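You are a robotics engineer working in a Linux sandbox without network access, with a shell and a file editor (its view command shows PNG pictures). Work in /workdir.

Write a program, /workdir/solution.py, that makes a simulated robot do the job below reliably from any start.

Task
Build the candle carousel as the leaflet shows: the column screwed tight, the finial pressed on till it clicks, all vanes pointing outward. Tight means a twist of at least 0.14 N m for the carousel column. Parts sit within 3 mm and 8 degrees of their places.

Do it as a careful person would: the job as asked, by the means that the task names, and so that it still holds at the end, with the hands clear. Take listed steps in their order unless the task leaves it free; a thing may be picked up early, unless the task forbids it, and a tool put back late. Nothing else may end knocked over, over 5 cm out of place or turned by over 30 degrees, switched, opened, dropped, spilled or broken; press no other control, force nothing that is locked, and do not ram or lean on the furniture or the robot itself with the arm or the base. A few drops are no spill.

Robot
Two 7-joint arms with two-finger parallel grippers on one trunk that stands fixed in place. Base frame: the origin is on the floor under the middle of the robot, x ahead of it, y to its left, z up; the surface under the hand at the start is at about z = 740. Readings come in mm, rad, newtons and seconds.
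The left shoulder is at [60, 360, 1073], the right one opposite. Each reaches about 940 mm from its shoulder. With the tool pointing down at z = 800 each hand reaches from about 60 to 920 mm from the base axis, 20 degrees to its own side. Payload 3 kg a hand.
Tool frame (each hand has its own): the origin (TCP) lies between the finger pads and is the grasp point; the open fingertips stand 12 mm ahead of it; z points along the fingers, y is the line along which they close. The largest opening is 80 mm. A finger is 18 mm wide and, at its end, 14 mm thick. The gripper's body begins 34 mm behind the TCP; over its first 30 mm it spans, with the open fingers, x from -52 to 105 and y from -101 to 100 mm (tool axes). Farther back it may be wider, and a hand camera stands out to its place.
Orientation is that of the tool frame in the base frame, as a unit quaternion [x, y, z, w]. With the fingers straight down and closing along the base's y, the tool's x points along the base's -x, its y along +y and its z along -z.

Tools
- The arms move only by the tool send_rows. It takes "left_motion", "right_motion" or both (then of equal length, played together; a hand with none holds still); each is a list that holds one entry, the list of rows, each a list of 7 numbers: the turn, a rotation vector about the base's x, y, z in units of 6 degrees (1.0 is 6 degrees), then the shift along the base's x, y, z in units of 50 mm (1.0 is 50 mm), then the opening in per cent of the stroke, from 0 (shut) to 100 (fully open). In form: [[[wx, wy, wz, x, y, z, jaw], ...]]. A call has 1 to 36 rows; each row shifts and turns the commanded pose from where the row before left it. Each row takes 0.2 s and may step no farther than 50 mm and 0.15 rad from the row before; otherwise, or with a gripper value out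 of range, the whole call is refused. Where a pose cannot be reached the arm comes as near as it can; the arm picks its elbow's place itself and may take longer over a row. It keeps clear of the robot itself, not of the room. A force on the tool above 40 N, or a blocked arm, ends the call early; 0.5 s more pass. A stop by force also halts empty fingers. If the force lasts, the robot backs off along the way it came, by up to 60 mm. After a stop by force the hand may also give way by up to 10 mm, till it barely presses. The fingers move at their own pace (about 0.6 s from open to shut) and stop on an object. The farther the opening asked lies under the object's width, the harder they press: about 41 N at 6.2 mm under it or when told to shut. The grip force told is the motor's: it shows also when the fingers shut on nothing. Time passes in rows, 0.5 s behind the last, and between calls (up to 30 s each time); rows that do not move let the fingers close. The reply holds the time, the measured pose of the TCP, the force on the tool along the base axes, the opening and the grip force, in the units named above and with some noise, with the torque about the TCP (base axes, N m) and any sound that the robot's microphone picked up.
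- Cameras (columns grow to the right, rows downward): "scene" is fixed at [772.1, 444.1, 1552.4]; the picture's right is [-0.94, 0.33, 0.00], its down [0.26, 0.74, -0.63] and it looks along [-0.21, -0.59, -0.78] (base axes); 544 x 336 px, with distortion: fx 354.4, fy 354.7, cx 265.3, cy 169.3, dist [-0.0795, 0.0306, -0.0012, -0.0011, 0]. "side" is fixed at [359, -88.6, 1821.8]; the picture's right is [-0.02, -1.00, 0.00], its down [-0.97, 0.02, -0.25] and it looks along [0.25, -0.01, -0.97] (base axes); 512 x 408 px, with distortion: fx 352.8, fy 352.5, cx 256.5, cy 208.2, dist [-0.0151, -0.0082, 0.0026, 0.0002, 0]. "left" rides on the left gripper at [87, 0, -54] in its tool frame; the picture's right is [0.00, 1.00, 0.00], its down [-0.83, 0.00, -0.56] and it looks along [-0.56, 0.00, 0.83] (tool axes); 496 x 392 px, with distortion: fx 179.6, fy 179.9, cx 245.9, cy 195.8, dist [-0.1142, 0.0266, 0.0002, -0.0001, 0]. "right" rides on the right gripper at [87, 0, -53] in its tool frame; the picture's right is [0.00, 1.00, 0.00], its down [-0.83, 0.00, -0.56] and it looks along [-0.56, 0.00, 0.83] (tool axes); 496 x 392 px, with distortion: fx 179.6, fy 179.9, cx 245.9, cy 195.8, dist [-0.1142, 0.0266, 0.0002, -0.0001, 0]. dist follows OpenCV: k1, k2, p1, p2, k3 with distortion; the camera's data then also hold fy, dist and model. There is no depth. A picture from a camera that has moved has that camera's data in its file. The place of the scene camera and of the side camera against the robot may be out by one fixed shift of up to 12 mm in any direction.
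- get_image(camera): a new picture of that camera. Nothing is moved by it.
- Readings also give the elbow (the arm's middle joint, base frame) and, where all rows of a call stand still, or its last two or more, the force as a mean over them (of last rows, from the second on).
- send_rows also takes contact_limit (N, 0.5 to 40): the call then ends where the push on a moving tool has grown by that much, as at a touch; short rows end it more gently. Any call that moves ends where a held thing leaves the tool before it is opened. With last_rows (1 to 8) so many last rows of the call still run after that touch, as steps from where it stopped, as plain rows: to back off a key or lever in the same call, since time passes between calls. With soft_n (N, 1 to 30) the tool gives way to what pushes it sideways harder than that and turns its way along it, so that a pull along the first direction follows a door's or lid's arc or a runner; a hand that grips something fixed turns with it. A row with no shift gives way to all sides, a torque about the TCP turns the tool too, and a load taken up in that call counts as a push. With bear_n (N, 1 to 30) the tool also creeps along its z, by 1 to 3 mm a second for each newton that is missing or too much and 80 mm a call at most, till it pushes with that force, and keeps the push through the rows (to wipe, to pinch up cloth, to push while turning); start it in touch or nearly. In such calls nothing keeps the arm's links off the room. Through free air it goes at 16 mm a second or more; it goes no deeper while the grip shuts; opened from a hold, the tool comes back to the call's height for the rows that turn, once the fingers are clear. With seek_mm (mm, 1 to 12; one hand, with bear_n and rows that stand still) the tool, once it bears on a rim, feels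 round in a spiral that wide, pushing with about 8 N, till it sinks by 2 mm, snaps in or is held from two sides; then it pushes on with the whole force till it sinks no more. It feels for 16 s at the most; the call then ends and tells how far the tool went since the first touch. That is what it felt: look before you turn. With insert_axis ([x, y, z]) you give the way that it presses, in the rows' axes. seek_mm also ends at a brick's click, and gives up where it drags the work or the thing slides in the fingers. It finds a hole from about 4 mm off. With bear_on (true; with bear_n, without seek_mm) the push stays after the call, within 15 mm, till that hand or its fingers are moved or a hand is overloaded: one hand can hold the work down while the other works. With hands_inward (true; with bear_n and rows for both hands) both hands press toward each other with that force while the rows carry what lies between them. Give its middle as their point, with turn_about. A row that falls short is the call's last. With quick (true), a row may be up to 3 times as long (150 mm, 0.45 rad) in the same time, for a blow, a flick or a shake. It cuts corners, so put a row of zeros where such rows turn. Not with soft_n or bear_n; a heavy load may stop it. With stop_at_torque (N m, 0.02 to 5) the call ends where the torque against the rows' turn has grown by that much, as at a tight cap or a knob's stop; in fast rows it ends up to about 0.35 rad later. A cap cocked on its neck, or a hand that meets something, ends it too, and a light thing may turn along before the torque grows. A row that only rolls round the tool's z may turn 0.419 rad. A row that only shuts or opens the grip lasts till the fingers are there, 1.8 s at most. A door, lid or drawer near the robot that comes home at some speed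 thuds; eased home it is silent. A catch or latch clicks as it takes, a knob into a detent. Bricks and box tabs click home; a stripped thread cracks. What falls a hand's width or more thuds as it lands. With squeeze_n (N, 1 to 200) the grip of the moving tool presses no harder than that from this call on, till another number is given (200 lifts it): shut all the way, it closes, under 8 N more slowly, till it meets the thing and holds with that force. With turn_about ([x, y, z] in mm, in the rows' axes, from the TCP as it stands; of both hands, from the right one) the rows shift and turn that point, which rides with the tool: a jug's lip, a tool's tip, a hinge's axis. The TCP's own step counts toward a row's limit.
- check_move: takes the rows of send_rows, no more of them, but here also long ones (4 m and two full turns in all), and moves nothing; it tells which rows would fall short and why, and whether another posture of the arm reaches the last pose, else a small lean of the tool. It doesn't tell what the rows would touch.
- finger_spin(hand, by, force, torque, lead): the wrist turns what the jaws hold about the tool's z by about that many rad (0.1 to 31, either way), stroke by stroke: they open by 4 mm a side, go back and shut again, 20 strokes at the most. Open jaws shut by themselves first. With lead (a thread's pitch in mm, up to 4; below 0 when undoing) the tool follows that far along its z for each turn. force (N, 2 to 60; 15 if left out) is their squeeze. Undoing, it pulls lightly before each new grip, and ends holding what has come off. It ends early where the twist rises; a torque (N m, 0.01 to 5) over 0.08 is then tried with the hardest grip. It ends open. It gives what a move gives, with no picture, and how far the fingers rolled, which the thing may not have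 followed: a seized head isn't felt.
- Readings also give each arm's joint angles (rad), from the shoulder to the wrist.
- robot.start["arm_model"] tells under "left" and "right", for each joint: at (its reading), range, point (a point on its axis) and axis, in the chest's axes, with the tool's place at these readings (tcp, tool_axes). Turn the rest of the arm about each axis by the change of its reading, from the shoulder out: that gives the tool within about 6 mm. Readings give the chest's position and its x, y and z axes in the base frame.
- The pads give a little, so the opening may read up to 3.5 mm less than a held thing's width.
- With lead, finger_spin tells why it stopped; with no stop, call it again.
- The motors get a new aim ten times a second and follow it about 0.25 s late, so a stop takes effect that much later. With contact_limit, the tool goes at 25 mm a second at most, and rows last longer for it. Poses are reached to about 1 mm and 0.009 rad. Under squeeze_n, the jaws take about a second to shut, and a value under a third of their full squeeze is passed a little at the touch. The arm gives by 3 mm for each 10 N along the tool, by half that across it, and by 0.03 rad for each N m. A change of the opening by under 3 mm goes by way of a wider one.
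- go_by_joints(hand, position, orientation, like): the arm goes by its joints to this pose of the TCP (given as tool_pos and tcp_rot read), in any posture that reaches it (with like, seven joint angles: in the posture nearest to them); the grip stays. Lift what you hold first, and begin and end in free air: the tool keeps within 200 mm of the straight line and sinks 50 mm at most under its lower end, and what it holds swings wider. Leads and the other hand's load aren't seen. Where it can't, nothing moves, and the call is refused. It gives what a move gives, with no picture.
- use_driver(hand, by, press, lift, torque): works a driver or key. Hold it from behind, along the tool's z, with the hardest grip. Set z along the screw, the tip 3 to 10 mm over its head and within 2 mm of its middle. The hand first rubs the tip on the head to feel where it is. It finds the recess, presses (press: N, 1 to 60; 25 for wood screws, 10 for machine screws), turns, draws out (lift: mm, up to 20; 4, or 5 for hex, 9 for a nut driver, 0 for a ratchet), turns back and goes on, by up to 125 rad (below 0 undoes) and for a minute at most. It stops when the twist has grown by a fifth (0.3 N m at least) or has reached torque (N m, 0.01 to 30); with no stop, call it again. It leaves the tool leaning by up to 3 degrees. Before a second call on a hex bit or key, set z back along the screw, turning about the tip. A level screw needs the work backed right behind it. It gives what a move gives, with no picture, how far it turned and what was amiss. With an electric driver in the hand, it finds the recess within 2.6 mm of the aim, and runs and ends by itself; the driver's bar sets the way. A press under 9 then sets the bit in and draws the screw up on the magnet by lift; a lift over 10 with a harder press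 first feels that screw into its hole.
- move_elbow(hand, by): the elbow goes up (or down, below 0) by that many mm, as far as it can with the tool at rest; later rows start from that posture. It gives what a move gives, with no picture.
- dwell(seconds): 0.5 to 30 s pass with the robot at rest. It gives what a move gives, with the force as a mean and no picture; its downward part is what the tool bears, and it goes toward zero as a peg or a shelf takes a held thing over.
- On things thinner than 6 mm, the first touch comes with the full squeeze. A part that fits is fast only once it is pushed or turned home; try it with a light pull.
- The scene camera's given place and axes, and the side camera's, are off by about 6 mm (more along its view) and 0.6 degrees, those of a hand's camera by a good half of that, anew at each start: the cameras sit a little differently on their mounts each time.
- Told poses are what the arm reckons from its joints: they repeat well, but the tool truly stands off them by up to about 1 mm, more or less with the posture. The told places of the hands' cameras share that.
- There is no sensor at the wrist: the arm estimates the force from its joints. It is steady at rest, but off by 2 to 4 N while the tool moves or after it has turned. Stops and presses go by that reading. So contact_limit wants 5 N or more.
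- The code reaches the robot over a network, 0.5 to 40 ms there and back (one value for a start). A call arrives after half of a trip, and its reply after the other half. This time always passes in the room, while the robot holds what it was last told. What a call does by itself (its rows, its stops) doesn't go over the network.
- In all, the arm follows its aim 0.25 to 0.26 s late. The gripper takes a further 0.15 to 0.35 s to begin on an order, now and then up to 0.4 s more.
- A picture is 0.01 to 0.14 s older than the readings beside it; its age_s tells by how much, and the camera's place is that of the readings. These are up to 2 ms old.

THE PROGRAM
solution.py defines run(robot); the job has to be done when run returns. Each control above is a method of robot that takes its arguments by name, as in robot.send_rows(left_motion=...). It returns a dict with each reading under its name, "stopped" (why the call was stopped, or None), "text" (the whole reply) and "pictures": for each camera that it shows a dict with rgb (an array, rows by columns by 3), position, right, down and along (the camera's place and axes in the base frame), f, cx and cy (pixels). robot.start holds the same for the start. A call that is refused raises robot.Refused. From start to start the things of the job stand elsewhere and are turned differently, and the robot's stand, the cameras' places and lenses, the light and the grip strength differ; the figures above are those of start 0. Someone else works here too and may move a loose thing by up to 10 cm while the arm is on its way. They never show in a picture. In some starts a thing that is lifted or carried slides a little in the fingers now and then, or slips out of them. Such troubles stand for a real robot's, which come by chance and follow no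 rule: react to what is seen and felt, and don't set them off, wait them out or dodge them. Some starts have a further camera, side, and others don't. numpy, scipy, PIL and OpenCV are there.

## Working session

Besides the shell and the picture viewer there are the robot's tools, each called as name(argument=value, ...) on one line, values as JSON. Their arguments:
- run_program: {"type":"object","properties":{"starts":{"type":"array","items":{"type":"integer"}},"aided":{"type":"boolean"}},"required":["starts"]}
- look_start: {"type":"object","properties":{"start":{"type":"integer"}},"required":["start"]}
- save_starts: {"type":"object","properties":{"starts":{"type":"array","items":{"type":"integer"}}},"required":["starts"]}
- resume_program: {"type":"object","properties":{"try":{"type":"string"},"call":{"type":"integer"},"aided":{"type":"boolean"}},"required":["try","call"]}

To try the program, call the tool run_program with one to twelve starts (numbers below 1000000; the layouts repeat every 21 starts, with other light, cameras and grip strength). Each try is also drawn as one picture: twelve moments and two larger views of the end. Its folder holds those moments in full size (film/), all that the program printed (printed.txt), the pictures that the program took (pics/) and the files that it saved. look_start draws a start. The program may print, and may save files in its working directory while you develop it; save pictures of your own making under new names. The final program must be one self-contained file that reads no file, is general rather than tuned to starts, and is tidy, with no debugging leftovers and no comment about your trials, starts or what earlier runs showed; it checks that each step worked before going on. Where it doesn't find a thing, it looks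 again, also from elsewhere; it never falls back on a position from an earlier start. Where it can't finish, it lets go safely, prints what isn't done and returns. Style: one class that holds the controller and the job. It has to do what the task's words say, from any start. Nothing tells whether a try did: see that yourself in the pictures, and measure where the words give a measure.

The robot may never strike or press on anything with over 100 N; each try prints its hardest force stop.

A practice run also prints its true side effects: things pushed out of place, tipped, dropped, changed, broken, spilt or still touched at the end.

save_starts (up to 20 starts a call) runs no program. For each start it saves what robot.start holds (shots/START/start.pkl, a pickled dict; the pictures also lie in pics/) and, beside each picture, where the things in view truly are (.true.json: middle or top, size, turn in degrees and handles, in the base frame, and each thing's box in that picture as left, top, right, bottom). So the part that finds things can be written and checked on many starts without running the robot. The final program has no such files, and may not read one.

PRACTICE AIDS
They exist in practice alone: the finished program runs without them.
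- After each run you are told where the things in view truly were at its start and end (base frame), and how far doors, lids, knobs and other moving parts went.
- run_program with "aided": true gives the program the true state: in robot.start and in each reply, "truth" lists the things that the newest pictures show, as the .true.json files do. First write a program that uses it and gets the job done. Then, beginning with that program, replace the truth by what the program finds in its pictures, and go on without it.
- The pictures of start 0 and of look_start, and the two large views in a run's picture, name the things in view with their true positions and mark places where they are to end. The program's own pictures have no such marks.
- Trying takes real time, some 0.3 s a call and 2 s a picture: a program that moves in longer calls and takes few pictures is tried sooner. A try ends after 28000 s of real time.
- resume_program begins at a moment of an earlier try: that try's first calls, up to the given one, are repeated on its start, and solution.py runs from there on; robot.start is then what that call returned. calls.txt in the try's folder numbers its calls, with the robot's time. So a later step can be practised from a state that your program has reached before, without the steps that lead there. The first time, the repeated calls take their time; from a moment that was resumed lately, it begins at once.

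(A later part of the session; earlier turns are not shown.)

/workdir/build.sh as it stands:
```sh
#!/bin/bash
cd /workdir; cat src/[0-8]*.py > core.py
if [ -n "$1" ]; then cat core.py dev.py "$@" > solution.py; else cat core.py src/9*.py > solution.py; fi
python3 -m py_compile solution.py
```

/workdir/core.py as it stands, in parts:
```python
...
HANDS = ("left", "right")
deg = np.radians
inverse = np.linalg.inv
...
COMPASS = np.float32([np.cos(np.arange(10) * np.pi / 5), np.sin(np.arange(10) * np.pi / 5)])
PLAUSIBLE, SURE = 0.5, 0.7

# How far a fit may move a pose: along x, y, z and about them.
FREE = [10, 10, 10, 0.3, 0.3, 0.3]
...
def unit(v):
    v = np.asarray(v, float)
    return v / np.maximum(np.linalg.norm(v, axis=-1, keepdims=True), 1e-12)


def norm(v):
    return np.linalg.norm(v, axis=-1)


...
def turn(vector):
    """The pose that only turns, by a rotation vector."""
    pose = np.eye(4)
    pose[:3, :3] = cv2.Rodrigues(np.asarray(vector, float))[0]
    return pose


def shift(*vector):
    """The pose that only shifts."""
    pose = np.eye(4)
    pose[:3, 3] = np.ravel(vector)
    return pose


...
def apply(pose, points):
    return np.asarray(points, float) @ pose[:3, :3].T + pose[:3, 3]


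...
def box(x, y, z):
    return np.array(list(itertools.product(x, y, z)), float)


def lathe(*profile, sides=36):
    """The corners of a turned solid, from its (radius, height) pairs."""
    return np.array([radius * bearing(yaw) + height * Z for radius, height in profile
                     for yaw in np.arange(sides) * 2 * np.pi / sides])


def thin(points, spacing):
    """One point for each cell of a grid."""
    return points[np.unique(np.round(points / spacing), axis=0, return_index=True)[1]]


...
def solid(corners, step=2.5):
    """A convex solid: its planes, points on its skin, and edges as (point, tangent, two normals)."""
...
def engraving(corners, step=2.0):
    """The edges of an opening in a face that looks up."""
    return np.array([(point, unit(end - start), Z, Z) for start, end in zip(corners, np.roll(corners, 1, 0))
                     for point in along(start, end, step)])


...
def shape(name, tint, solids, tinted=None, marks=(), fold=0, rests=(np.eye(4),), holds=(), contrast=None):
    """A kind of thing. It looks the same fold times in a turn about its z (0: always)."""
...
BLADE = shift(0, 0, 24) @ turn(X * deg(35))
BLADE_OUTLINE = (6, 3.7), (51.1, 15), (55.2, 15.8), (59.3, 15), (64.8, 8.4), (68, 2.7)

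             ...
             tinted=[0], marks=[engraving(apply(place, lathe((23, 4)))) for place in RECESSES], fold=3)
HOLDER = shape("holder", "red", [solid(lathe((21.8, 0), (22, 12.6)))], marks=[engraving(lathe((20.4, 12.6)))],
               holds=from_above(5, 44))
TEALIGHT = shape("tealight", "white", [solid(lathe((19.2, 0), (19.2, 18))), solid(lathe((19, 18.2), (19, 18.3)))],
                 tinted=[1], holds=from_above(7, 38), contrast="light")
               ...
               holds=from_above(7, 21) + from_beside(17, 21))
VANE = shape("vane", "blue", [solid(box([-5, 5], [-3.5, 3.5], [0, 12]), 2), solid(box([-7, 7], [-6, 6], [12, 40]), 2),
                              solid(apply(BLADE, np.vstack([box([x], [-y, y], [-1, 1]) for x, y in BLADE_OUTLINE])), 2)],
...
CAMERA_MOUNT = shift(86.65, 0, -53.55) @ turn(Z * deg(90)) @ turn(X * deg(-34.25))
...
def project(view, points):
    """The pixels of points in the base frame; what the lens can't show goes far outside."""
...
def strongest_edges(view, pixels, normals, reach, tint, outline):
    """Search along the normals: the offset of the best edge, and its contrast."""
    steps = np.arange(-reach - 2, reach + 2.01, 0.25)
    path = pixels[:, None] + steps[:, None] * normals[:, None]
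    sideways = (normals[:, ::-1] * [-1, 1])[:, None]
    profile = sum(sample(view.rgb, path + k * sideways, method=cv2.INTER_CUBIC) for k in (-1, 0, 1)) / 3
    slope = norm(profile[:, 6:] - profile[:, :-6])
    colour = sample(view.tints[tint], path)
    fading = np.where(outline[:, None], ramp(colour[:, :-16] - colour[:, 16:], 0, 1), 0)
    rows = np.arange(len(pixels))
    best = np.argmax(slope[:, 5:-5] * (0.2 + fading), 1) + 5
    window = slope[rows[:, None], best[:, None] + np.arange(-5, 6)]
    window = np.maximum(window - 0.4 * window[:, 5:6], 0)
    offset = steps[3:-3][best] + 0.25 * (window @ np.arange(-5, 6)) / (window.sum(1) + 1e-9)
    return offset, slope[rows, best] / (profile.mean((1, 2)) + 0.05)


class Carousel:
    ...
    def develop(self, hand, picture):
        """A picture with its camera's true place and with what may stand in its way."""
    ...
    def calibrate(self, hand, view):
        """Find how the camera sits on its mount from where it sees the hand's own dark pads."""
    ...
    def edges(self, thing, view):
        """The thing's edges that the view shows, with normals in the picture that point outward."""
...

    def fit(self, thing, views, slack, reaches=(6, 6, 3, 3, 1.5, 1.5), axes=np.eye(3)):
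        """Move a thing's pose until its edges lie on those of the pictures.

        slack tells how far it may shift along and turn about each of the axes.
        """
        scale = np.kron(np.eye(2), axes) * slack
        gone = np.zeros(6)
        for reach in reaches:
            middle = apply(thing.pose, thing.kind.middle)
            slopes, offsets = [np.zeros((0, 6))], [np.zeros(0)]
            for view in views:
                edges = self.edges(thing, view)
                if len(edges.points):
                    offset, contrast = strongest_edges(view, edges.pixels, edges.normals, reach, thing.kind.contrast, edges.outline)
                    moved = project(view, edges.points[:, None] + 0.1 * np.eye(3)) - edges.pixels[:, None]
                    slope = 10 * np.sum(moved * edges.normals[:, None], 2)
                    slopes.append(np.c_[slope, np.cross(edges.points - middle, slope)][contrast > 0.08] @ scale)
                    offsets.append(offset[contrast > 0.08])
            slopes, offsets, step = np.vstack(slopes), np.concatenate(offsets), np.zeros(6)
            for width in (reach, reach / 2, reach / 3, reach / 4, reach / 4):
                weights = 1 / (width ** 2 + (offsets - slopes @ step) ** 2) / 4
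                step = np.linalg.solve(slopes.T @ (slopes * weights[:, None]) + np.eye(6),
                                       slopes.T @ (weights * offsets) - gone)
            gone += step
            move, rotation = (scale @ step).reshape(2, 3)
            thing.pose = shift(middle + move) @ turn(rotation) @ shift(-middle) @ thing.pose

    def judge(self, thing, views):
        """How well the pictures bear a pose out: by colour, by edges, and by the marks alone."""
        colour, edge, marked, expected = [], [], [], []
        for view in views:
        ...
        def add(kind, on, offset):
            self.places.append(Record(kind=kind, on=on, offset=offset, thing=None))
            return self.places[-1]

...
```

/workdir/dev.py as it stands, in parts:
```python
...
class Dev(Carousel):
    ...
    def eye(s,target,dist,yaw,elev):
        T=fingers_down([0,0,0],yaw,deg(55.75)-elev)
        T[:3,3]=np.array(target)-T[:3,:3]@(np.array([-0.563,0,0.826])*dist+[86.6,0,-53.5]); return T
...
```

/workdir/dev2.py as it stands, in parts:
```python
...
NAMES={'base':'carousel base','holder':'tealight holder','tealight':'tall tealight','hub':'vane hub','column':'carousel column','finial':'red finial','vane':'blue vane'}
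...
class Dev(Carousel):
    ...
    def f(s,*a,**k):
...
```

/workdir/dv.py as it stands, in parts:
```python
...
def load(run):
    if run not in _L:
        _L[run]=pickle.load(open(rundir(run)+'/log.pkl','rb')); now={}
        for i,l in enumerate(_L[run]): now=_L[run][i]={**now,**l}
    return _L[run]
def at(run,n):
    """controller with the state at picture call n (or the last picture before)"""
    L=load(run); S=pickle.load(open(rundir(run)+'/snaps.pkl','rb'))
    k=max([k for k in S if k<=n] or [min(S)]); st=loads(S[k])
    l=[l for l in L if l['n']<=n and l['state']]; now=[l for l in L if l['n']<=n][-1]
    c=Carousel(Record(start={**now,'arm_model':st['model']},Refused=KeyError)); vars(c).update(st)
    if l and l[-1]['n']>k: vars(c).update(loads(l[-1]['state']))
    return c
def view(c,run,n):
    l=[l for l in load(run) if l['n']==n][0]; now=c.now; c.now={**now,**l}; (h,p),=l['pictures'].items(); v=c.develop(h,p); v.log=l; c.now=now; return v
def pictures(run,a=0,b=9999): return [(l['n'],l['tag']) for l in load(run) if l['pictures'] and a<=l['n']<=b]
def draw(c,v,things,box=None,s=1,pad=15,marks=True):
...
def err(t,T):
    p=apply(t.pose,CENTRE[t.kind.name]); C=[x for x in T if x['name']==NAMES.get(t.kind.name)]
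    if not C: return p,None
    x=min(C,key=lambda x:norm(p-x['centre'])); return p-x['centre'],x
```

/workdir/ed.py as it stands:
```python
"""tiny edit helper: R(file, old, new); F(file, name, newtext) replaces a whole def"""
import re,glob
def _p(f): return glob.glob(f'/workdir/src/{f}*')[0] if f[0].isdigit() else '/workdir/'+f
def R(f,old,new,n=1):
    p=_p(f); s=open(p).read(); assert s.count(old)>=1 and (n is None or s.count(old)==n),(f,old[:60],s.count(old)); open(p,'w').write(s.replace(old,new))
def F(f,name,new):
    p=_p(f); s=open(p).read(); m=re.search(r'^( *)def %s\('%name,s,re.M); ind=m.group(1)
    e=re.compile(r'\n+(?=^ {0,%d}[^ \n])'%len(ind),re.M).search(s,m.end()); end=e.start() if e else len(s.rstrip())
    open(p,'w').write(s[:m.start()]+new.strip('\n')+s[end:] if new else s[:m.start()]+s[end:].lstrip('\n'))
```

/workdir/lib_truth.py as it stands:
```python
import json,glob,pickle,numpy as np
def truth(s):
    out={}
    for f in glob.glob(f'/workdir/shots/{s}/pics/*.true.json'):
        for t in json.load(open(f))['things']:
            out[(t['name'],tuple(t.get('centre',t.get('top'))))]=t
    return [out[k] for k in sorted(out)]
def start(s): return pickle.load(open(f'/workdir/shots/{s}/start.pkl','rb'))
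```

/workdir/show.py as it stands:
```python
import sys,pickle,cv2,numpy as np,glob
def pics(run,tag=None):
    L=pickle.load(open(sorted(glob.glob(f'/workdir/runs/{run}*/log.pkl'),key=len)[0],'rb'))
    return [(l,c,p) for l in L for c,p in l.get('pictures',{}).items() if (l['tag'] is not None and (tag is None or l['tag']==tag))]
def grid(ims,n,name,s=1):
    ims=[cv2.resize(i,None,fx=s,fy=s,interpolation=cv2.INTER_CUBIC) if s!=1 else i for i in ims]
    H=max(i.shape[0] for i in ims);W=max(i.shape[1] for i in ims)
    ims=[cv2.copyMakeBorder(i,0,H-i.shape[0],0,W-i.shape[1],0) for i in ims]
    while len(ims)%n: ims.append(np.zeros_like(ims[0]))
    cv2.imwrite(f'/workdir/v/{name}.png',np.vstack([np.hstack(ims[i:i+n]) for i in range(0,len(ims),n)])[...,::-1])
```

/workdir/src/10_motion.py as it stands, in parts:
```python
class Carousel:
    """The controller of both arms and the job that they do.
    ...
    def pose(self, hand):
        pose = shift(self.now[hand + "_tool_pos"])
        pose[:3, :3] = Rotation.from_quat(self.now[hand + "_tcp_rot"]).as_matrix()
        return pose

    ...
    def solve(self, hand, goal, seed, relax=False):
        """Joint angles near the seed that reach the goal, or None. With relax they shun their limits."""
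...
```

```bash
cd /workdir; cat > q2.py <<'E'
from dv import *
for r,h in (('019_start3','left'),('011_start21','right')):
  for i,l in enumerate(load(r)):
    a=l.get('args') or {}
    if ('stop_at_torque' in a) or (r[2]=='1' and l.get('truth') and i>28): print(l.get('n',i),len(a.get(h+'_motion',[[]])[0]),a.get('stop_at_torque'),(l['stopped'] or '')[8:18],l[h+'_tool_pos'],'j7',l[h+'_joint angles'][6],l[h+'_ft_force'],l[h+'_wrist_torque'],[ (x['centre'][2],x['yaw']) for x in l.get('truth',[]) if ('column' in x['name'] or 'base' in x['name'])])
E
python3 q2.py; cat runs/011_start21/printed.txt | cut -c1-200 | tail -n 22; grep -l stop_at_torque e*.py
```

```text
46 16 0.15  [587.5, -151.8, 878.3] j7 -2.866 [0.4, -0.6, 7.3] [-0.17, -0.68, 0.04] [(758.0, -92.0), (839.0, 15.0)]
53 18 0.15  [587.6, -150.7, 876.4] j7 -2.81 [-1.7, 3.2, 5.0] [-0.62, -1.06, -0.1] [(758.0, -93.0), (838.0, 123.0)]
60 18 0.15 in row 16  [586.2, -152.4, 876.6] j7 -2.203 [-5.1, 1.4, 3.3] [-0.23, -1.12, -0.01] [(758.0, -98.0), (837.0, -91.0)]
67 28 0.25  [586.2, -151.6, 875.4] j7 -1.923 [-0.2, 0.0, 6.5] [0.08, -0.2, -0.02] [(758.0, -98.0), (837.0, -131.0)]
74 18 0.15  [587.4, -148.9, 873.5] j7 -2.808 [-0.6, 2.3, 9.6] [-0.18, -1.01, -0.11] [(758.0, -101.0), (837.0, -26.0)]
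81 18 0.15  [587.8, -149.0, 873.0] j7 -2.81 [0.6, 2.9, 9.3] [-0.3, -0.83, -0.05] [(758.0, -100.0), (836.0, 83.0)]
88 18 0.15 in row 18  [585.3, -151.4, 871.9] j7 -2.313 [-5.5, -0.9, 4.2] [-0.09, -0.94, -0.07] [(758.0, -109.0), (835.0, -147.0)]
95 28 0.25 in row 3 ( [585.2, -150.5, 874.2] j7 -1.426 [-0.2, 0.2, 1.1] [0.06, 0.1, -0.04] [(758.0, -109.0), (835.0, -150.0)]
4 18 0.15  [587.0, -150.4, 880.7] j7 1.276 [2.1, -1.3, 10.5] [-0.19, 0.13, -0.02] [(758.0, -90.0), (839.0, 86.0)]
10 19 0.15  [586.7, -150.2, 874.3] j7 1.236 [3.9, -3.0, 9.1] [-0.25, 0.19, -0.07] [(758.0, -90.0), (838.0, -179.0)]
16 19 0.15  [586.7, -150.5, 873.3] j7 1.239 [3.3, -5.1, 9.0] [-0.16, 0.13, -0.01] [(758.0, -90.0), (837.0, -89.0)]
22 19 0.15  [585.9, -150.6, 872.2] j7 1.25 [1.7, -5.2, 13.0] [-0.3, 0.0, -0.07] [(758.0, -90.0), (836.0, 2.0)]
28 19 0.15  [585.4, -149.9, 871.4] j7 1.241 [0.1, -3.8, 9.9] [-0.16, -0.07, 0.0] [(758.0, -90.0), (835.0, 94.0)]
29 0 None  [585.4, -149.9, 871.4] j7 1.241 [0.1, -3.8, 9.9] [-0.16, -0.07, 0.0] [(758.0, -90.0), (835.0, 94.0)]
30 3 None  [585.3, -150.0, 871.4] j7 1.237 [1.8, -0.3, -0.8] [-0.1, -0.22, 0.0] [(758.0, -90.0), (835.0, 94.0)]
31 1 None  [585.9, -148.7, 872.5] j7 1.241 [2.5, -0.8, -0.7] [-0.04, -0.18, -0.08] [(758.0, -90.0), (835.0, 94.0)]
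32 12 None  [585.8, -148.6, 872.2] j7 -3.108 [-7.8, 3.1, 0.2] [-0.26, -0.64, -0.11] [(758.0, -90.0), (835.0, 94.0)]
33 3 None  [586.6, -149.2, 872.2] j7 -3.107 [-6.5, 1.6, 0.7] [-0.31, -0.64, -0.08] [(758.0, -90.0), (835.0, 94.0)]
34 19 0.15 in row 10  [585.6, -149.3, 871.1] j7 -1.288 [-5.3, 1.1, 2.5] [-0.07, -0.55, -0.01] [(758.0, -90.0), (835.0, -12.0)]
35 0 None  [585.6, -149.3, 871.1] j7 -1.288 [-5.3, 1.1, 2.5] [-0.07, -0.55, -0.01] [(758.0, -90.0), (835.0, -12.0)]
36 0 None  [585.6, -149.3, 871.1] j7 -1.288 [-6.1, 1.5, 1.7] [-0.07, -0.48, 0.05] [(758.0, -90.0), (835.0, -12.0)]
37 3 None  [585.6, -149.3, 871.2] j7 -1.288 [-5.0, 2.1, 1.4] [-0.08, -0.46, -0.12] [(758.0, -90.0), (835.0, -12.0)]
38 1 None  [586.9, -149.7, 876.8] j7 -1.295 [-5.6, 2.7, 1.3] [-0.17, -0.36, -0.21] [(758.0, -90.0), (835.0, -12.0)]
39 1 None  [587.0, -150.1, 876.6] j7 -1.204 [-5.5, 3.1, 1.2] [-0.16, -0.32, -0.14] [(758.0, -90.0), (835.0, -12.0)]
40 5 None  [586.8, -149.6, 876.7] j7 -1.114 [-5.4, 3.5, 0.9] [-0.24, -0.45, -0.19] [(758.0, -90.0), (835.0, -12.0)]
41 3 None  [586.4, -149.5, 876.4] j7 -1.11 [-7.6, 3.8, 0.4] [-0.31, -0.35, -0.19] [(758.0, -90.0), (835.0, -12.0)]
42 4 None  [586.3, -148.3, 875.4] j7 -1.072 [-16.9, 1.4, 26.0] [-0.17, -0.39, -0.02] [(758.0, -91.0), (835.0, -14.0)]
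43 4 None  [586.0, -148.6, 874.8] j7 -1.042 [-16.4, 2.1, 24.8] [-0.26, -0.35, 0.17] [(758.0, -91.0), (835.0, -15.0)]
44 4 None  [586.0, -148.6, 874.6] j7 -1.007 [-16.7, 1.9, 24.4] [-0.18, -0.44, 0.28] [(758.0, -91.0), (835.0, -17.0)]
45 4 None  [586.3, -148.3, 874.2] j7 -0.974 [-16.3, 1.0, 24.9] [-0.11, -0.48, 0.16] [(758.0, -91.0), (835.0, -18.0)]
46 0 None  [586.3, -148.3, 874.2] j7 -0.974 [-16.3, 1.0, 24.9] [-0.11, -0.48, 0.16] [(758.0, -91.0), (835.0, -18.0)]
47 4 None  [586.3, -148.3, 873.9] j7 -0.942 [-16.4, 0.4, 24.5] [-0.13, -0.57, 0.33] [(758.0, -91.0), (835.0, -19.0)]
48 4 None  [586.2, -148.6, 873.5] j7 -0.902 [-17.3, 1.3, 25.1] [-0.11, -0.56, 0.4] [(758.0, -91.0), (835.0, -19.0)]
49 4 None  [586.1, -148.8, 873.3] j7 -0.857 [-15.9, 1.6, 25.0] [-0.1, -0.38, 0.34] [(758.0, -91.0), (835.0, -19.0)]
50 4 None  [586.1, -148.7, 872.5] j7 -0.815 [-15.8, 0.3, 24.8] [-0.11, -0.46, 0.27] [(758.0, -91.0), (835.0, -19.0)]
51 0 None  [586.1, -148.7, 872.5] j7 -0.815 [-15.8, 0.3, 24.8] [-0.11, -0.46, 0.27] [(758.0, -91.0), (835.0, -19.0)]
52 4 None  [586.1, -148.5, 871.7] j7 -0.773 [-15.4, 1.1, 24.3] [-0.14, -0.38, 0.13] [(758.0, -91.0), (835.0, -19.0)]
53 4 None  [585.9, -148.3, 870.9] j7 -0.742 [-15.4, 1.8, 24.4] [-0.14, -0.39, 0.36] [(758.0, -91.0), (835.0, -19.0)]
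54 4 None  [585.9, -148.3, 870.9] j7 -0.707 [-15.8, 1.5, 24.8] [-0.05, -0.5, 0.32] [(758.0, -91.0), (835.0, -19.0)]
55 4 None  [585.9, -148.1, 870.9] j7 -0.67 [-16.2, 0.3, 26.3] [0.04, -0.45, 0.22] [(758.0, -91.0), (835.0, -19.0)]
56 0 None  [585.9, -148.1, 870.9] j7 -0.67 [-16.2, 0.3, 26.3] [0.04, -0.45, 0.22] [(758.0, -91.0), (835.0, -19.0)]
    [('l base', [586.0, -151.0, 758.0], -90.0), ('column', [586.0, -151.0, 835.0], 94.0)]
stroke 4.7 [ 585.6 -149.3  871.1] yaw -1.333 j7 -1.29 F [-5.3  1.1  2.5] tz -0.01 op 26.9 ['stopped in row 10 (right hand): the torque grew by the amount asked; the commanded pose is now the measured 
    [('l base', [585.0, -148.0, 758.0], -90.0), ('column', [585.0, -148.0, 835.0], -12.0)]
dwell [ 585.6 -149.3  871.1] yaw -1.335 j7 -1.29 F [-6.1  1.5  1.7] tz 0.05 op 26.9 []
open [ 585.6 -149.3  871.2] yaw -1.335 j7 -1.29 F [-5.   2.1  1.4] tz -0.12 op 40.0 []
free [ 586.8 -149.6  876.7] yaw -1.528 j7 -1.11 F [-5.4  3.5  0.9] tz -0.19 op 40.0 []
shut [ 586.4 -149.5  876.4] yaw -1.534 j7 -1.11 F [-7.6  3.8  0.4] tz -0.19 op 26.2 []
step [ 586.3 -148.3  875.4] yaw -1.574 j7 -1.07 F [-16.9   1.4  26. ] tz -0.02 op 26.2 []
step [ 586.  -148.6  874.8] yaw -1.605 j7 -1.04 F [-16.4   2.1  24.8] tz 0.17 op 26.2 []
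step [ 586.  -148.6  874.6] yaw -1.646 j7 -1.01 F [-16.7   1.9  24.4] tz 0.28 op 26.2 []
step [ 586.3 -148.3  874.2] yaw -1.681 j7 -0.97 F [-16.3   1.   24.9] tz 0.16 op 26.2 []
    [('l base', [586.0, -147.0, 758.0], -91.0), ('column', [586.0, -147.0, 835.0], -18.0)]
step [ 586.3 -148.3  873.9] yaw -1.715 j7 -0.94 F [-16.4   0.4  24.5] tz 0.33 op 26.6 []
step [ 586.2 -148.6  873.5] yaw -1.761 j7 -0.90 F [-17.3   1.3  25.1] tz 0.4 op 26.6 []
step [ 586.1 -148.8  873.3] yaw -1.802 j7 -0.86 F [-15.9   1.6  25. ] tz 0.34 op 26.9 []
step [ 586.1 -148.7  872.5] yaw -1.847 j7 -0.81 F [-15.8   0.3  24.8] tz 0.27 op 26.9 []
    [('l base', [586.0, -147.0, 758.0], -91.0), ('column', [586.0, -147.0, 835.0], -19.0)]
step [ 586.1 -148.5  871.7] yaw -1.889 j7 -0.77 F [-15.4   1.1  24.3] tz 0.13 op 27.2 []
step [ 585.9 -148.3  870.9] yaw -1.922 j7 -0.74 F [-15.4   1.8  24.4] tz 0.36 op 27.2 []
step [ 585.9 -148.3  870.9] yaw -1.960 j7 -0.71 F [-15.8   1.5  24.8] tz 0.32 op 26.9 []
step [ 585.9 -148.1  870.9] yaw -2.001 j7 -0.67 F [-16.2   0.3  26.3] tz 0.22 op 26.9 []
    [('l base', [586.0, -147.0, 758.0], -91.0), ('column', [586.0, -147.0, 835.0], -19.0)]
e6.py
e7.py
```

```bash
cd /workdir
cat > q.py <<'E'
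from dv import *
r='019_start3'; ims=[]
print(pictures(r,270,326))
for n,m in ((272,276),(276,276),(283,286),(292,292),(294,294),(301,304),(306,306),(319,319)):
    c=at(r,m); v=view(c,r,n); h=[h for h in HANDS if c.held[h]][0]; t=c.held[h]; c.now=v.log; t.pose=c.pose(h)@inverse(t.hold)
    e,x=err(t,v.log['truth']); t.pose=shift(-e)@t.pose
    ims.append(draw(c,v,[t],65,3))
grid(ims,4,'a')
E
python3 q.py
```

```text
[(270, 'mount/take'), (272, 'mount'), (276, 'mount/pass_on'), (279, 'mount/pass_on/take'), (281, 'mount/pass_on/take'), (283, 'mount/pass_on/take'), (286, 'mount/pass_on/take'), (288, 'mount/pass_on/take'), (292, 'mount/pass_on'), (294, 'mount/pass_on'), (297, 'mount/pass_on/take'), (299, 'mount/pass_on/take'), (301, 'mount/pass_on/take'), (304, 'mount/pass_on/take'), (306, 'mount/pass_on/take'), (310, 'mount/pass_on'), (314, 'mount/insert'), (316, 'mount/insert'), (318, 'mount/insert'), (319, 'mount/insert'), (326, 'mount/insert')]
```

View /workdir/v/a.png

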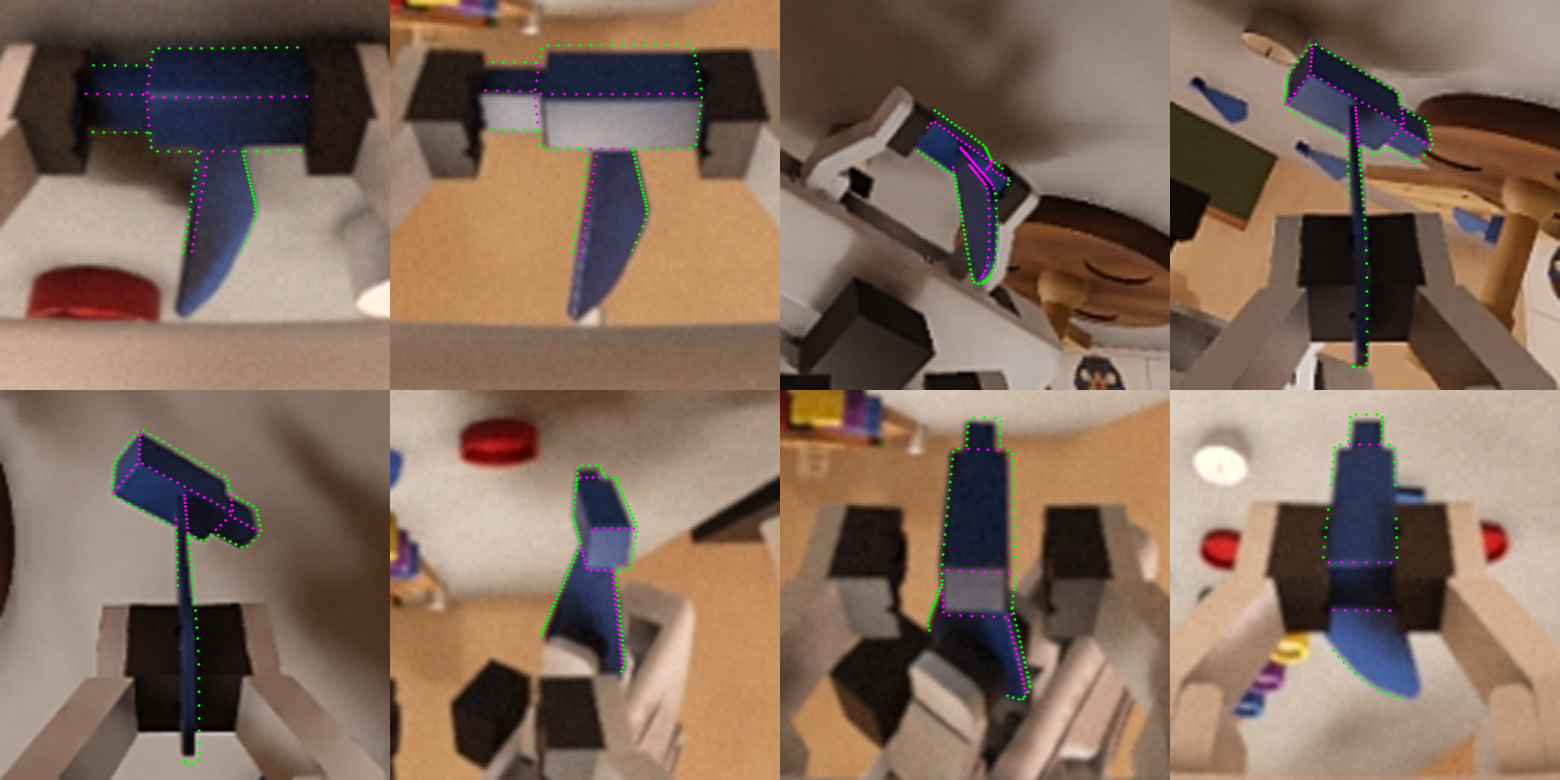

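```bash
cd /workdir; cat > q.py <<'E'
from dv import *
import dv
S=[]
for r in ('019_start3','019_start9','018_start8','018_start0'):
  for n,tag in pictures(r):
    if 'survey' in tag or 'search' in tag or 'confirm' in tag: continue
    c=at(r,n); v=view(c,r,n); H=[h for h in HANDS if c.held[h]]
    if H: t=c.held[H[0]]
    else: t=min(c.things,key=lambda t:norm(apply(t.pose,t.kind.middle)-apply(v.tool,20*Z)))
    if t.kind.name not in NAMES: continue
    e,x=err(t,v.log['truth'])
    if x is None or norm(e)>8 or norm(x['centre']-v.pose[:3,3])>200: continue
    if t.kind is HOLDER: t.kind=shape('holder','red',[solid(lathe((22,0),(22,13)))],marks=[engraving(lathe((20,13)))])
    if t.kind is TEALIGHT: t.kind=shape('tealight','white',[solid(lathe((19,0),(19,18.5))),solid(lathe((18.9,18.6),(18.9,18.7)))],tinted=[1],contrast='light')
    S.append((r,n,c,v,t,shift(-e)@t.pose,v.rgb.copy()))
print(len(S))
for g in (1,1.6,2.2,3):
    D={}
    for r,n,c,v,t,p,rgb in S:
        v.rgb=rgb**g; t.pose=p; c.fit(t,[v],[10,10,10,.03,.03,.03],(3,2,1.5,1.5,1.5)); sc=c.judge(t,[v])
        e,x=err(t,v.log['truth']); ray=unit(x['centre']-v.pose[:3,3])
        if sc.score>.55: D.setdefault((t.kind.name,r[-6:]+r[:3],v.hand[0]),[]).append(e@ray)
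    print(g,' '.join('%s:%s%s %.1f±%.1f'%(k[0][:3],k[1][5],k[2],np.median(d),np.std(d)) for k,d in sorted(D.items()) if len(d)>2))
E
python3 q.py
```

```text
187
1 col:3l -1.2±1.1 col:9r -1.4±0.7 fin:3r -0.6±0.6 fin:9r -0.8±0.4 hol:0l -1.0±1.7 hol:0r -1.1±0.9 hol:8l 0.8±1.2 hol:8r -1.1±0.8 hub:3l -0.2±0.3 hub:9r -0.2±0.4 tea:8r 1.5±2.1 van:3l 5.3±3.5 van:3r 4.1±2.9 van:9l 5.4±0.9 van:9r 2.1±2.2
1.6 col:3l -1.3±1.1 col:9r -1.7±0.9 fin:3r -0.9±0.6 fin:9r -0.9±0.4 hol:0l -0.4±0.8 hol:0r -1.1±0.6 hol:8l 0.4±0.9 hol:8r -0.9±0.6 hub:3l -0.3±0.3 hub:9r -0.3±0.4 tea:8r 1.9±2.3 van:3l 4.6±3.2 van:3r 3.2±2.6 van:9l 4.7±0.6 van:9r 2.0±1.9
2.2 col:3l -1.6±1.1 col:9r -1.7±1.0 fin:3r -0.8±1.8 fin:9r -0.8±1.3 hol:0l -0.2±0.4 hol:0r -1.0±0.5 hol:8l 0.2±0.7 hol:8r -0.5±0.6 hub:3l -0.3±0.3 hub:9r -0.4±0.4 tea:8r 2.0±2.4 van:3l 4.0±3.0 van:3r 1.7±2.3 van:9l 3.7±0.3 van:9r 1.6±1.9
3 col:3l -1.8±0.7 col:9r -1.6±1.0 fin:3r -1.2±2.1 fin:9r -0.7±2.1 hol:0l 0.1±0.8 hol:0r -0.9±0.6 hol:8l 0.1±0.8 hol:8r -0.3±0.8 hub:3l -0.3±0.4 hub:9r -0.4±0.4 tea:8r 2.3±2.5 van:3l 3.3±2.7 van:3r 0.8±2.3 van:9l 2.6±0.6 van:9r 1.5±2.1
```

```bash
cd /workdir; cat > q3.py <<'E'
from dv import *
import sys
g=float(sys.argv[1]); Q=[]
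for r in ('019_start3','019_start9'):
  P=pictures(r)
  for i,(n,tag) in enumerate(P):
    if tag=='mount/pass_on' and i+1<len(P) and P[i+1][1]=='mount/pass_on/take':
        ns=[n]; j=i+1
        while P[j][1]=='mount/pass_on/take': ns.append(P[j][0]); j+=1
        c=at(r,ns[-1]); t=[t for t in c.held.values() if t][0]; V=[view(c,r,k) for k in (ns[0],ns[1],ns[-3],ns[-1])]
        t.pose=shift(-err(t,V[-1].log['truth'])[0])@t.pose; c.things=[t]
        for v in V: v.rgb=v.rgb**g
        c.fit(t,V,FREE,(3,2,1.5,1.5)); Q.append((c,t,V,t.pose))
def bev(x,y,z0,z1,b,bz):
    return np.vstack([box([-x,x],[-y+b,y-b],[z0+bz,z1-bz]),box([-x+b,x-b],[-y,y],[z0+bz,z1-bz]),box([-x+b,x-b],[-y+b,y-b],[z0,z1])])
p=dict(px=7,py=6,b=.6,bz=.6,top=40,sh=12,tx=5,ty=3.5,tb=.3,t0=0,bzz=24,pitch=35,th=1,y0=3.7,y1=15,y2=15.8,y3=15,y4=8.4,x5=68)
def mk(p):
    B=shift(0,0,p['bzz'])@turn(X*deg(p['pitch'])); O=(6,p['y0']),(51.1,p['y1']),(55.2,p['y2']),(59.3,p['y3']),(64.8,p['y4']),(p['x5'],2.7)
    return shape('vane','blue',[solid(bev(p['tx'],p['ty'],p['t0'],12.5,max(p['tb'],.05),max(p['tb'],.05)),2),solid(bev(p['px'],p['py'],p['sh'],p['top'],max(p['b'],.05),max(p['bz'],.05)),2),solid(apply(B,np.vstack([box([x],[-y,y],[-p['th'],p['th']]) for x,y in O])),2)],fold=1)
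def cost(p,show=False):
    K=mk(p); o=[]; E=[]
    for c,t,V,p0 in Q:
        t.kind=K; t.pose=p0; c.fit(t,V,FREE,(1.5,1.5)); E.append(err(t,V[-1].log['truth'])[0]@t.pose[:3,:3])
        for v in V:
            e=c.edges(t,v)
            if not len(e.points): continue
            off,con=strongest_edges(v,e.pixels,e.normals,1.5,'blue',e.outline); o+=list(np.minimum(abs(off),1.2)[e.outline&(con>.1)])
    if show: print('err in vane axes',np.mean(E,0),np.std(E,0))
    return np.mean(o)
best=cost(p,1); print(len(Q),best)
for step in (.4,.4,.2):
    for k in p:
        for s in (1,-1):
            while True:
                q={**p,k:p[k]+s*step*(2 if k=='pitch' else 1)}; cq=cost(q)
                if cq<best-5e-4: p,best=q,cq
                else: break
    print(g,'%.3f'%best,{k:round(v,2) for k,v in p.items()},flush=True)
cost(p,1)
E
(OMP_NUM_THREADS=1 python3 q3.py 1 > o1.txt 2>&1 &); time OMP_NUM_THREADS=1 python3 q3.py 2.2; sleep 15; cat o1.txt
```

```text
err in vane axes [-0.89 -0.54  0.06] [1.14 0.68 0.51]
6 0.36894958353889395
2.2 0.345 {'px': 6.6, 'py': 6, 'b': 0.6, 'bz': 0.2, 'top': 40, 'sh': 12, 'tx': 4.6, 'ty': 3.5, 'tb': 0.3, 't0': 0, 'bzz': 24, 'pitch': 35.8, 'th': 1, 'y0': 4.1, 'y1': 15, 'y2': 15.8, 'y3': 14.2, 'y4': 7.2, 'x5': 67.6}
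2.2 0.342 {'px': 6.6, 'py': 6, 'b': 0.6, 'bz': 0.2, 'top': 40, 'sh': 12, 'tx': 4.6, 'ty': 3.5, 'tb': 0.3, 't0': 0, 'bzz': 24, 'pitch': 35.8, 'th': 1, 'y0': 4.1, 'y1': 15, 'y2': 15.8, 'y3': 14.2, 'y4': 6.4, 'x5': 67.6}
2.2 0.334 {'px': 6.8, 'py': 6, 'b': 0.6, 'bz': 0.4, 'top': 39.8, 'sh': 11.8, 'tx': 4.6, 'ty': 3.5, 'tb': 0.3, 't0': 0, 'bzz': 24, 'pitch': 35.4, 'th': 1, 'y0': 4.1, 'y1': 15, 'y2': 16.0, 'y3': 14.2, 'y4': 6.4, 'x5': 67.6}
err in vane axes [-0.7  -0.58  0.06] [1.12 0.71 0.53]
err in vane axes [-0.64 -0.49  0.06] [1.21 0.7  0.49]
6 0.4344259494727879
1.0 0.387 {'px': 6.6, 'py': 6, 'b': 1.0, 'bz': 0.6, 'top': 40, 'sh': 12, 'tx': 4.2, 'ty': 3.5, 'tb': 0.3, 't0': 0, 'bzz': 24, 'pitch': 35.8, 'th': 0.6, 'y0': 4.1, 'y1': 15, 'y2': 15.8, 'y3': 15, 'y4': 7.6, 'x5': 67.6}
1.0 0.377 {'px': 7.0, 'py': 6, 'b': 1.0, 'bz': 0.6, 'top': 40, 'sh': 12, 'tx': 4.2, 'ty': 3.5, 'tb': 0.3, 't0': 0, 'bzz': 24, 'pitch': 35.0, 'th': 0.6, 'y0': 4.1, 'y1': 15, 'y2': 15.8, 'y3': 14.2, 'y4': 7.6, 'x5': 67.6}
1.0 0.350 {'px': 6.8, 'py': 5.8, 'b': 0.8, 'bz': 0.4, 'top': 40, 'sh': 12.2, 'tx': 4.4, 'ty': 3.5, 'tb': 0.5, 't0': 0.2, 'bzz': 24, 'pitch': 35.0, 'th': 0.8, 'y0': 3.9, 'y1': 15, 'y2': 15.8, 'y3': 14.2, 'y4': 7.4, 'x5': 67.6}
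err in vane axes [-0.75 -0.57 -0.02] [1.26 0.77 0.52]
real	0m28.164s
user	0m27.591s
sys	0m0.274s
```

```bash
cd /workdir; python3 - <<'E'
from ed import *
R('07','''    window = slope[rows[:, None], best[:, None] + np.arange(-5, 6)]
    window = np.maximum(window - 0.4 * window[:, 5:6], 0)
    offset = steps[3:-3][best] + 0.25 * (window @ np.arange(-5, 6)) / (window.sum(1) + 1e-9)
    return offset, slope[rows, best] / (profile.mean((1, 2)) + 0.05)''','''    light, middle, around = np.abs(profile) ** GAMMA, best, np.arange(-5, 6)
    for _ in range(2):
        taps = np.clip(np.round(middle), 5, slope.shape[1] - 6).astype(int)[:, None] + around
        window = norm(light[rows[:, None], taps + 6] - light[rows[:, None], taps])
        window = np.maximum(window - 0.4 * window.max(1, keepdims=True), 0)
        middle = taps[:, 5] + window @ around / (window.sum(1) + 1e-9)
    return steps[3] + 0.25 * middle, slope[rows, best] / (profile.mean((1, 2)) + 0.05)''')
R('02','PLAUSIBLE, SURE = 0.5, 0.7','PLAUSIBLE, SURE = 0.5, 0.7\nGAMMA = 2.2\nSWELL = 0.3')
F('20','fit','''
    def fit(self, thing, views, slack, reaches=(6, 6, 3, 3, 1.5, 1.5), axes=np.eye(3)):
        """Move a thing's pose until its edges lie on those of the pictures, where blur may swell or shrink it.

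        slack tells how far it may shift along and turn about each of the axes.
        """
        scale = np.kron(np.eye(2), axes) * slack
        gone = np.zeros(7)
        for reach in reaches:
            middle = apply(thing.pose, thing.kind.middle)
            rows = [np.zeros((0, 8))]
            for view in views:
                edges = self.edges(thing, view)
                if len(edges.points):
                    offset, contrast = strongest_edges(view, edges.pixels, edges.normals, reach,
                                                       thing.kind.contrast, edges.outline)
                    moved = project(view, edges.points[:, None] + 0.1 * np.eye(3)) - edges.pixels[:, None]
                    slope = 10 * np.sum(moved * edges.normals[:, None], 2)
                    slope = np.c_[slope, np.cross(edges.points - middle, slope)] @ scale
                    rows.append(np.c_[slope, SWELL * edges.outline, offset][contrast > 0.08])
            slopes, offsets = np.vstack(rows)[:, :7], np.vstack(rows)[:, 7]
            step = np.zeros(7)
            for width in (reach, reach / 2, reach / 3, reach / 4, reach / 4):
                weights = 1 / (width ** 2 + (offsets - slopes @ step) ** 2) / 4
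                step = np.linalg.solve(slopes.T @ (slopes * weights[:, None]) + np.eye(7),
                                       slopes.T @ (weights * offsets) - gone)
            gone[:6] += step[:6]
            move, rotation = (scale @ step[:6]).reshape(2, 3)
            thing.pose = shift(middle + move) @ turn(rotation) @ shift(-middle) @ thing.pose
''')
R('06','''def thin(points''','''def bevelled(x, y, z, bevel):
    """The corners of a box whose edges are broken."""
    inner = [np.add(span, [bevel, -bevel]) for span in (x, y, z)]
    return np.vstack([box(x, *inner[1:]), box(inner[0], y, inner[2]), box(*inner[:2], z)])


def thin(points''')
R('06','''[solid(box([-5, 5], [-3.5, 3.5], [0, 12]), 2), solid(box([-7, 7], [-6, 6], [12, 40]), 2),''','''[solid(box([-4.6, 4.6], [-3.5, 3.5], [0, 12]), 2), solid(box([-6.8, 6.8], [-5.8, 5.8], [12, 39.9]), 2),''')
R('06','(6, 3.7), (51.1, 15), (55.2, 15.8), (59.3, 15), (64.8, 8.4), (68, 2.7)','(6, 4), (51.1, 15), (55.2, 15.9), (59.3, 14.3), (64.8, 7), (67.7, 2.7)')
F('06','bevelled','')
R('06','[solid(lathe((21.8, 0), (22, 12.6)))], marks=[engraving(lathe((20.4, 12.6)))]','[solid(lathe((22, 0), (22, 12.8)))], marks=[engraving(lathe((20.2, 12.8)))]')
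R('06','lathe((19.2, 0), (19.2, 18))), solid(lathe((19, 18.2), (19, 18.3))','lathe((19, 0), (19, 18.2))), solid(lathe((18.9, 18.4), (18.9, 18.5))')
E
./build.sh; cat > q.py <<'E'
from dv import *
import dv
S=[];CAL={}
for r in ('019_start3','019_start9','018_start8','018_start0'):
  for n,tag in pictures(r):
    if 'survey' in tag or 'search' in tag or 'confirm' in tag: continue
    c=at(r,n); v=view(c,r,n); H=[h for h in HANDS if c.held[h]]
    if H: t=c.held[H[0]]
    else: t=min(c.things,key=lambda t:norm(apply(t.pose,t.kind.middle)-apply(v.tool,20*Z)))
    if t.kind.name not in NAMES: continue
    e,x=err(t,v.log['truth'])
    if x is None or norm(e)>8 or norm(x['centre']-v.pose[:3,3])>200: continue
    S.append((r,n,c,v,t,shift(-e)@t.pose,t.grasp.role[:2] if c.held[v.hand] else ''))
for g,sw in ((1,1e-6),(2.2,1e-6),(1,.3),(2.2,.3),(2.2,.1)):
    D={}; dv.GAMMA=g; dv.SWELL=sw; cams={}
    for r,n,c,v,t,p,role in S:
        if r not in cams:
            st=start(int(r[9:])); b=Carousel(Record(start=st)); dv.SWELL=1e-6
            for h in HANDS: b.calibrate(h,b.develop(h,st['pictures'][h]))
            cams[r]={h:c.camera[h][:3,:3]@CAMERA_MOUNT[:3,:3].T@b.camera[h][:3,3] for h in HANDS}; dv.SWELL=sw
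        m=c.camera[v.hand].copy(); m[:3,3]=cams[r][v.hand]; v.pose=v.tool@m
        t.pose=p; c.fit(t,[v],[10,10,10,.03,.03,.03],(3,2,1.5,1.5,1.5)); sc=c.judge(t,[v])
        e,x=err(t,v.log['truth']); ray=unit(x['centre']-v.pose[:3,3])
        if sc.score>.55: D.setdefault(t.kind.name[:3]+role,[]).append([e@ray,sc.score,*(e@v.tool[:3,:3])])
    print(g,sw,' '.join('%s %.1f±%.1f(%.2f)'%(k,np.median(d,0)[0],np.std(d,0)[0],np.median(d,0)[1]) for k,d in sorted(D.items()) if len(d)>2))
    if sw==.3: print('    ',*['%s%s'%(k,np.median(d,0)[2:].round(1)) for k,d in sorted(D.items()) if len(d)>2])
E
python3 q.py
```

```text
1 1e-06 col -1.1±0.9(0.86) colto -1.6±1.0(0.76) fin -0.1±0.6(0.87) finto -0.8±0.5(0.77) hol 0.0±1.1(0.92) holto -1.2±0.8(0.63) hub 0.1±0.3(0.81) hubto -0.2±0.4(0.83) tea 1.5±2.0(0.69) van 2.0±2.3(0.84) vanbl 3.4±0.4(0.90) vanen 1.7±1.4(0.81) vanto 2.0±0.8(0.70)
2.2 1e-06 col -1.0±0.8(0.86) colto -1.4±1.0(0.76) fin -2.4±0.9(0.85) finto -0.9±0.9(0.78) hol -0.5±0.8(0.92) holto -0.6±0.8(0.70) hub 0.2±0.4(0.82) hubto -0.2±0.4(0.80) tea 1.9±2.2(0.69) van 0.5±2.1(0.82) vanbl 2.0±0.4(0.90) vanen 1.2±1.9(0.79) vanto 0.9±0.7(0.70)
1 0.3 col -0.9±1.2(0.87) colto -0.9±1.8(0.75) fin -0.8±0.6(0.87) finto -1.1±0.7(0.77) hol -2.2±1.1(0.76) holto -1.8±1.2(0.61) hub -0.1±0.5(0.82) hubto -0.3±0.3(0.81) tea 1.5±2.0(0.69) van 1.8±2.2(0.83) vanbl 2.1±0.3(0.89) vanen 1.2±1.4(0.80) vanto 1.9±0.7(0.70)
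     col[ 1.3 -0.7 -0.2] colto[ 0.5 -0.4 -0.4] fin[ 0.3 -0.3 -0.8] finto[ 1.  -0.3 -0.8] hol[ 1.   0.  -1.6] holto[ 1.2 -0.2 -1.3] hub[ 0.6 -0.4  0.5] hubto[ 0.3 -0.3 -0.3] tea[-1.2 -0.5  0.9] van[-1.1 -0.1  1.4] vanbl[-1.5 -0.   1.6] vanen[-1.  -0.1  0.6] vanto[-1.7  0.   0.8]
2.2 0.3 col -0.9±1.1(0.86) colto -1.0±1.3(0.76) fin -3.0±1.2(0.85) finto -1.0±1.0(0.76) hol -1.7±1.2(0.77) holto -1.4±0.8(0.63) hub -0.0±0.6(0.82) hubto -0.4±0.3(0.78) tea 1.9±2.2(0.69) van 1.0±2.2(0.83) vanbl 2.1±0.5(0.90) vanen 1.1±1.8(0.79) vanto 1.3±0.6(0.70)
     col[ 1.2 -0.7 -0.3] colto[ 0.7 -0.3 -0.8] fin[ 1.8 -0.3 -2.3] finto[ 0.9 -0.2 -0.6] hol[ 0.9  0.  -1.8] holto[ 0.9 -0.  -1.1] hub[ 0.4 -0.3  0.5] hubto[ 0.3 -0.3 -0.4] tea[-1.5 -0.5  1.2] van[-0.6 -0.1  0.9] vanbl[-1.5 -0.1  1.3] vanen[-1.  -0.1  0.6] vanto[-1.1  0.   0.5]
2.2 0.1 col -1.0±0.9(0.86) colto -1.3±1.0(0.76) fin -2.4±1.0(0.85) finto -1.0±0.9(0.77) hol -0.7±0.8(0.91) holto -0.8±0.7(0.68) hub 0.2±0.4(0.82) hubto -0.3±0.4(0.79) tea 1.9±2.2(0.69) van 0.6±2.1(0.82) vanbl 2.0±0.4(0.91) vanen 1.2±1.9(0.79) vanto 1.0±0.7(0.70)
```

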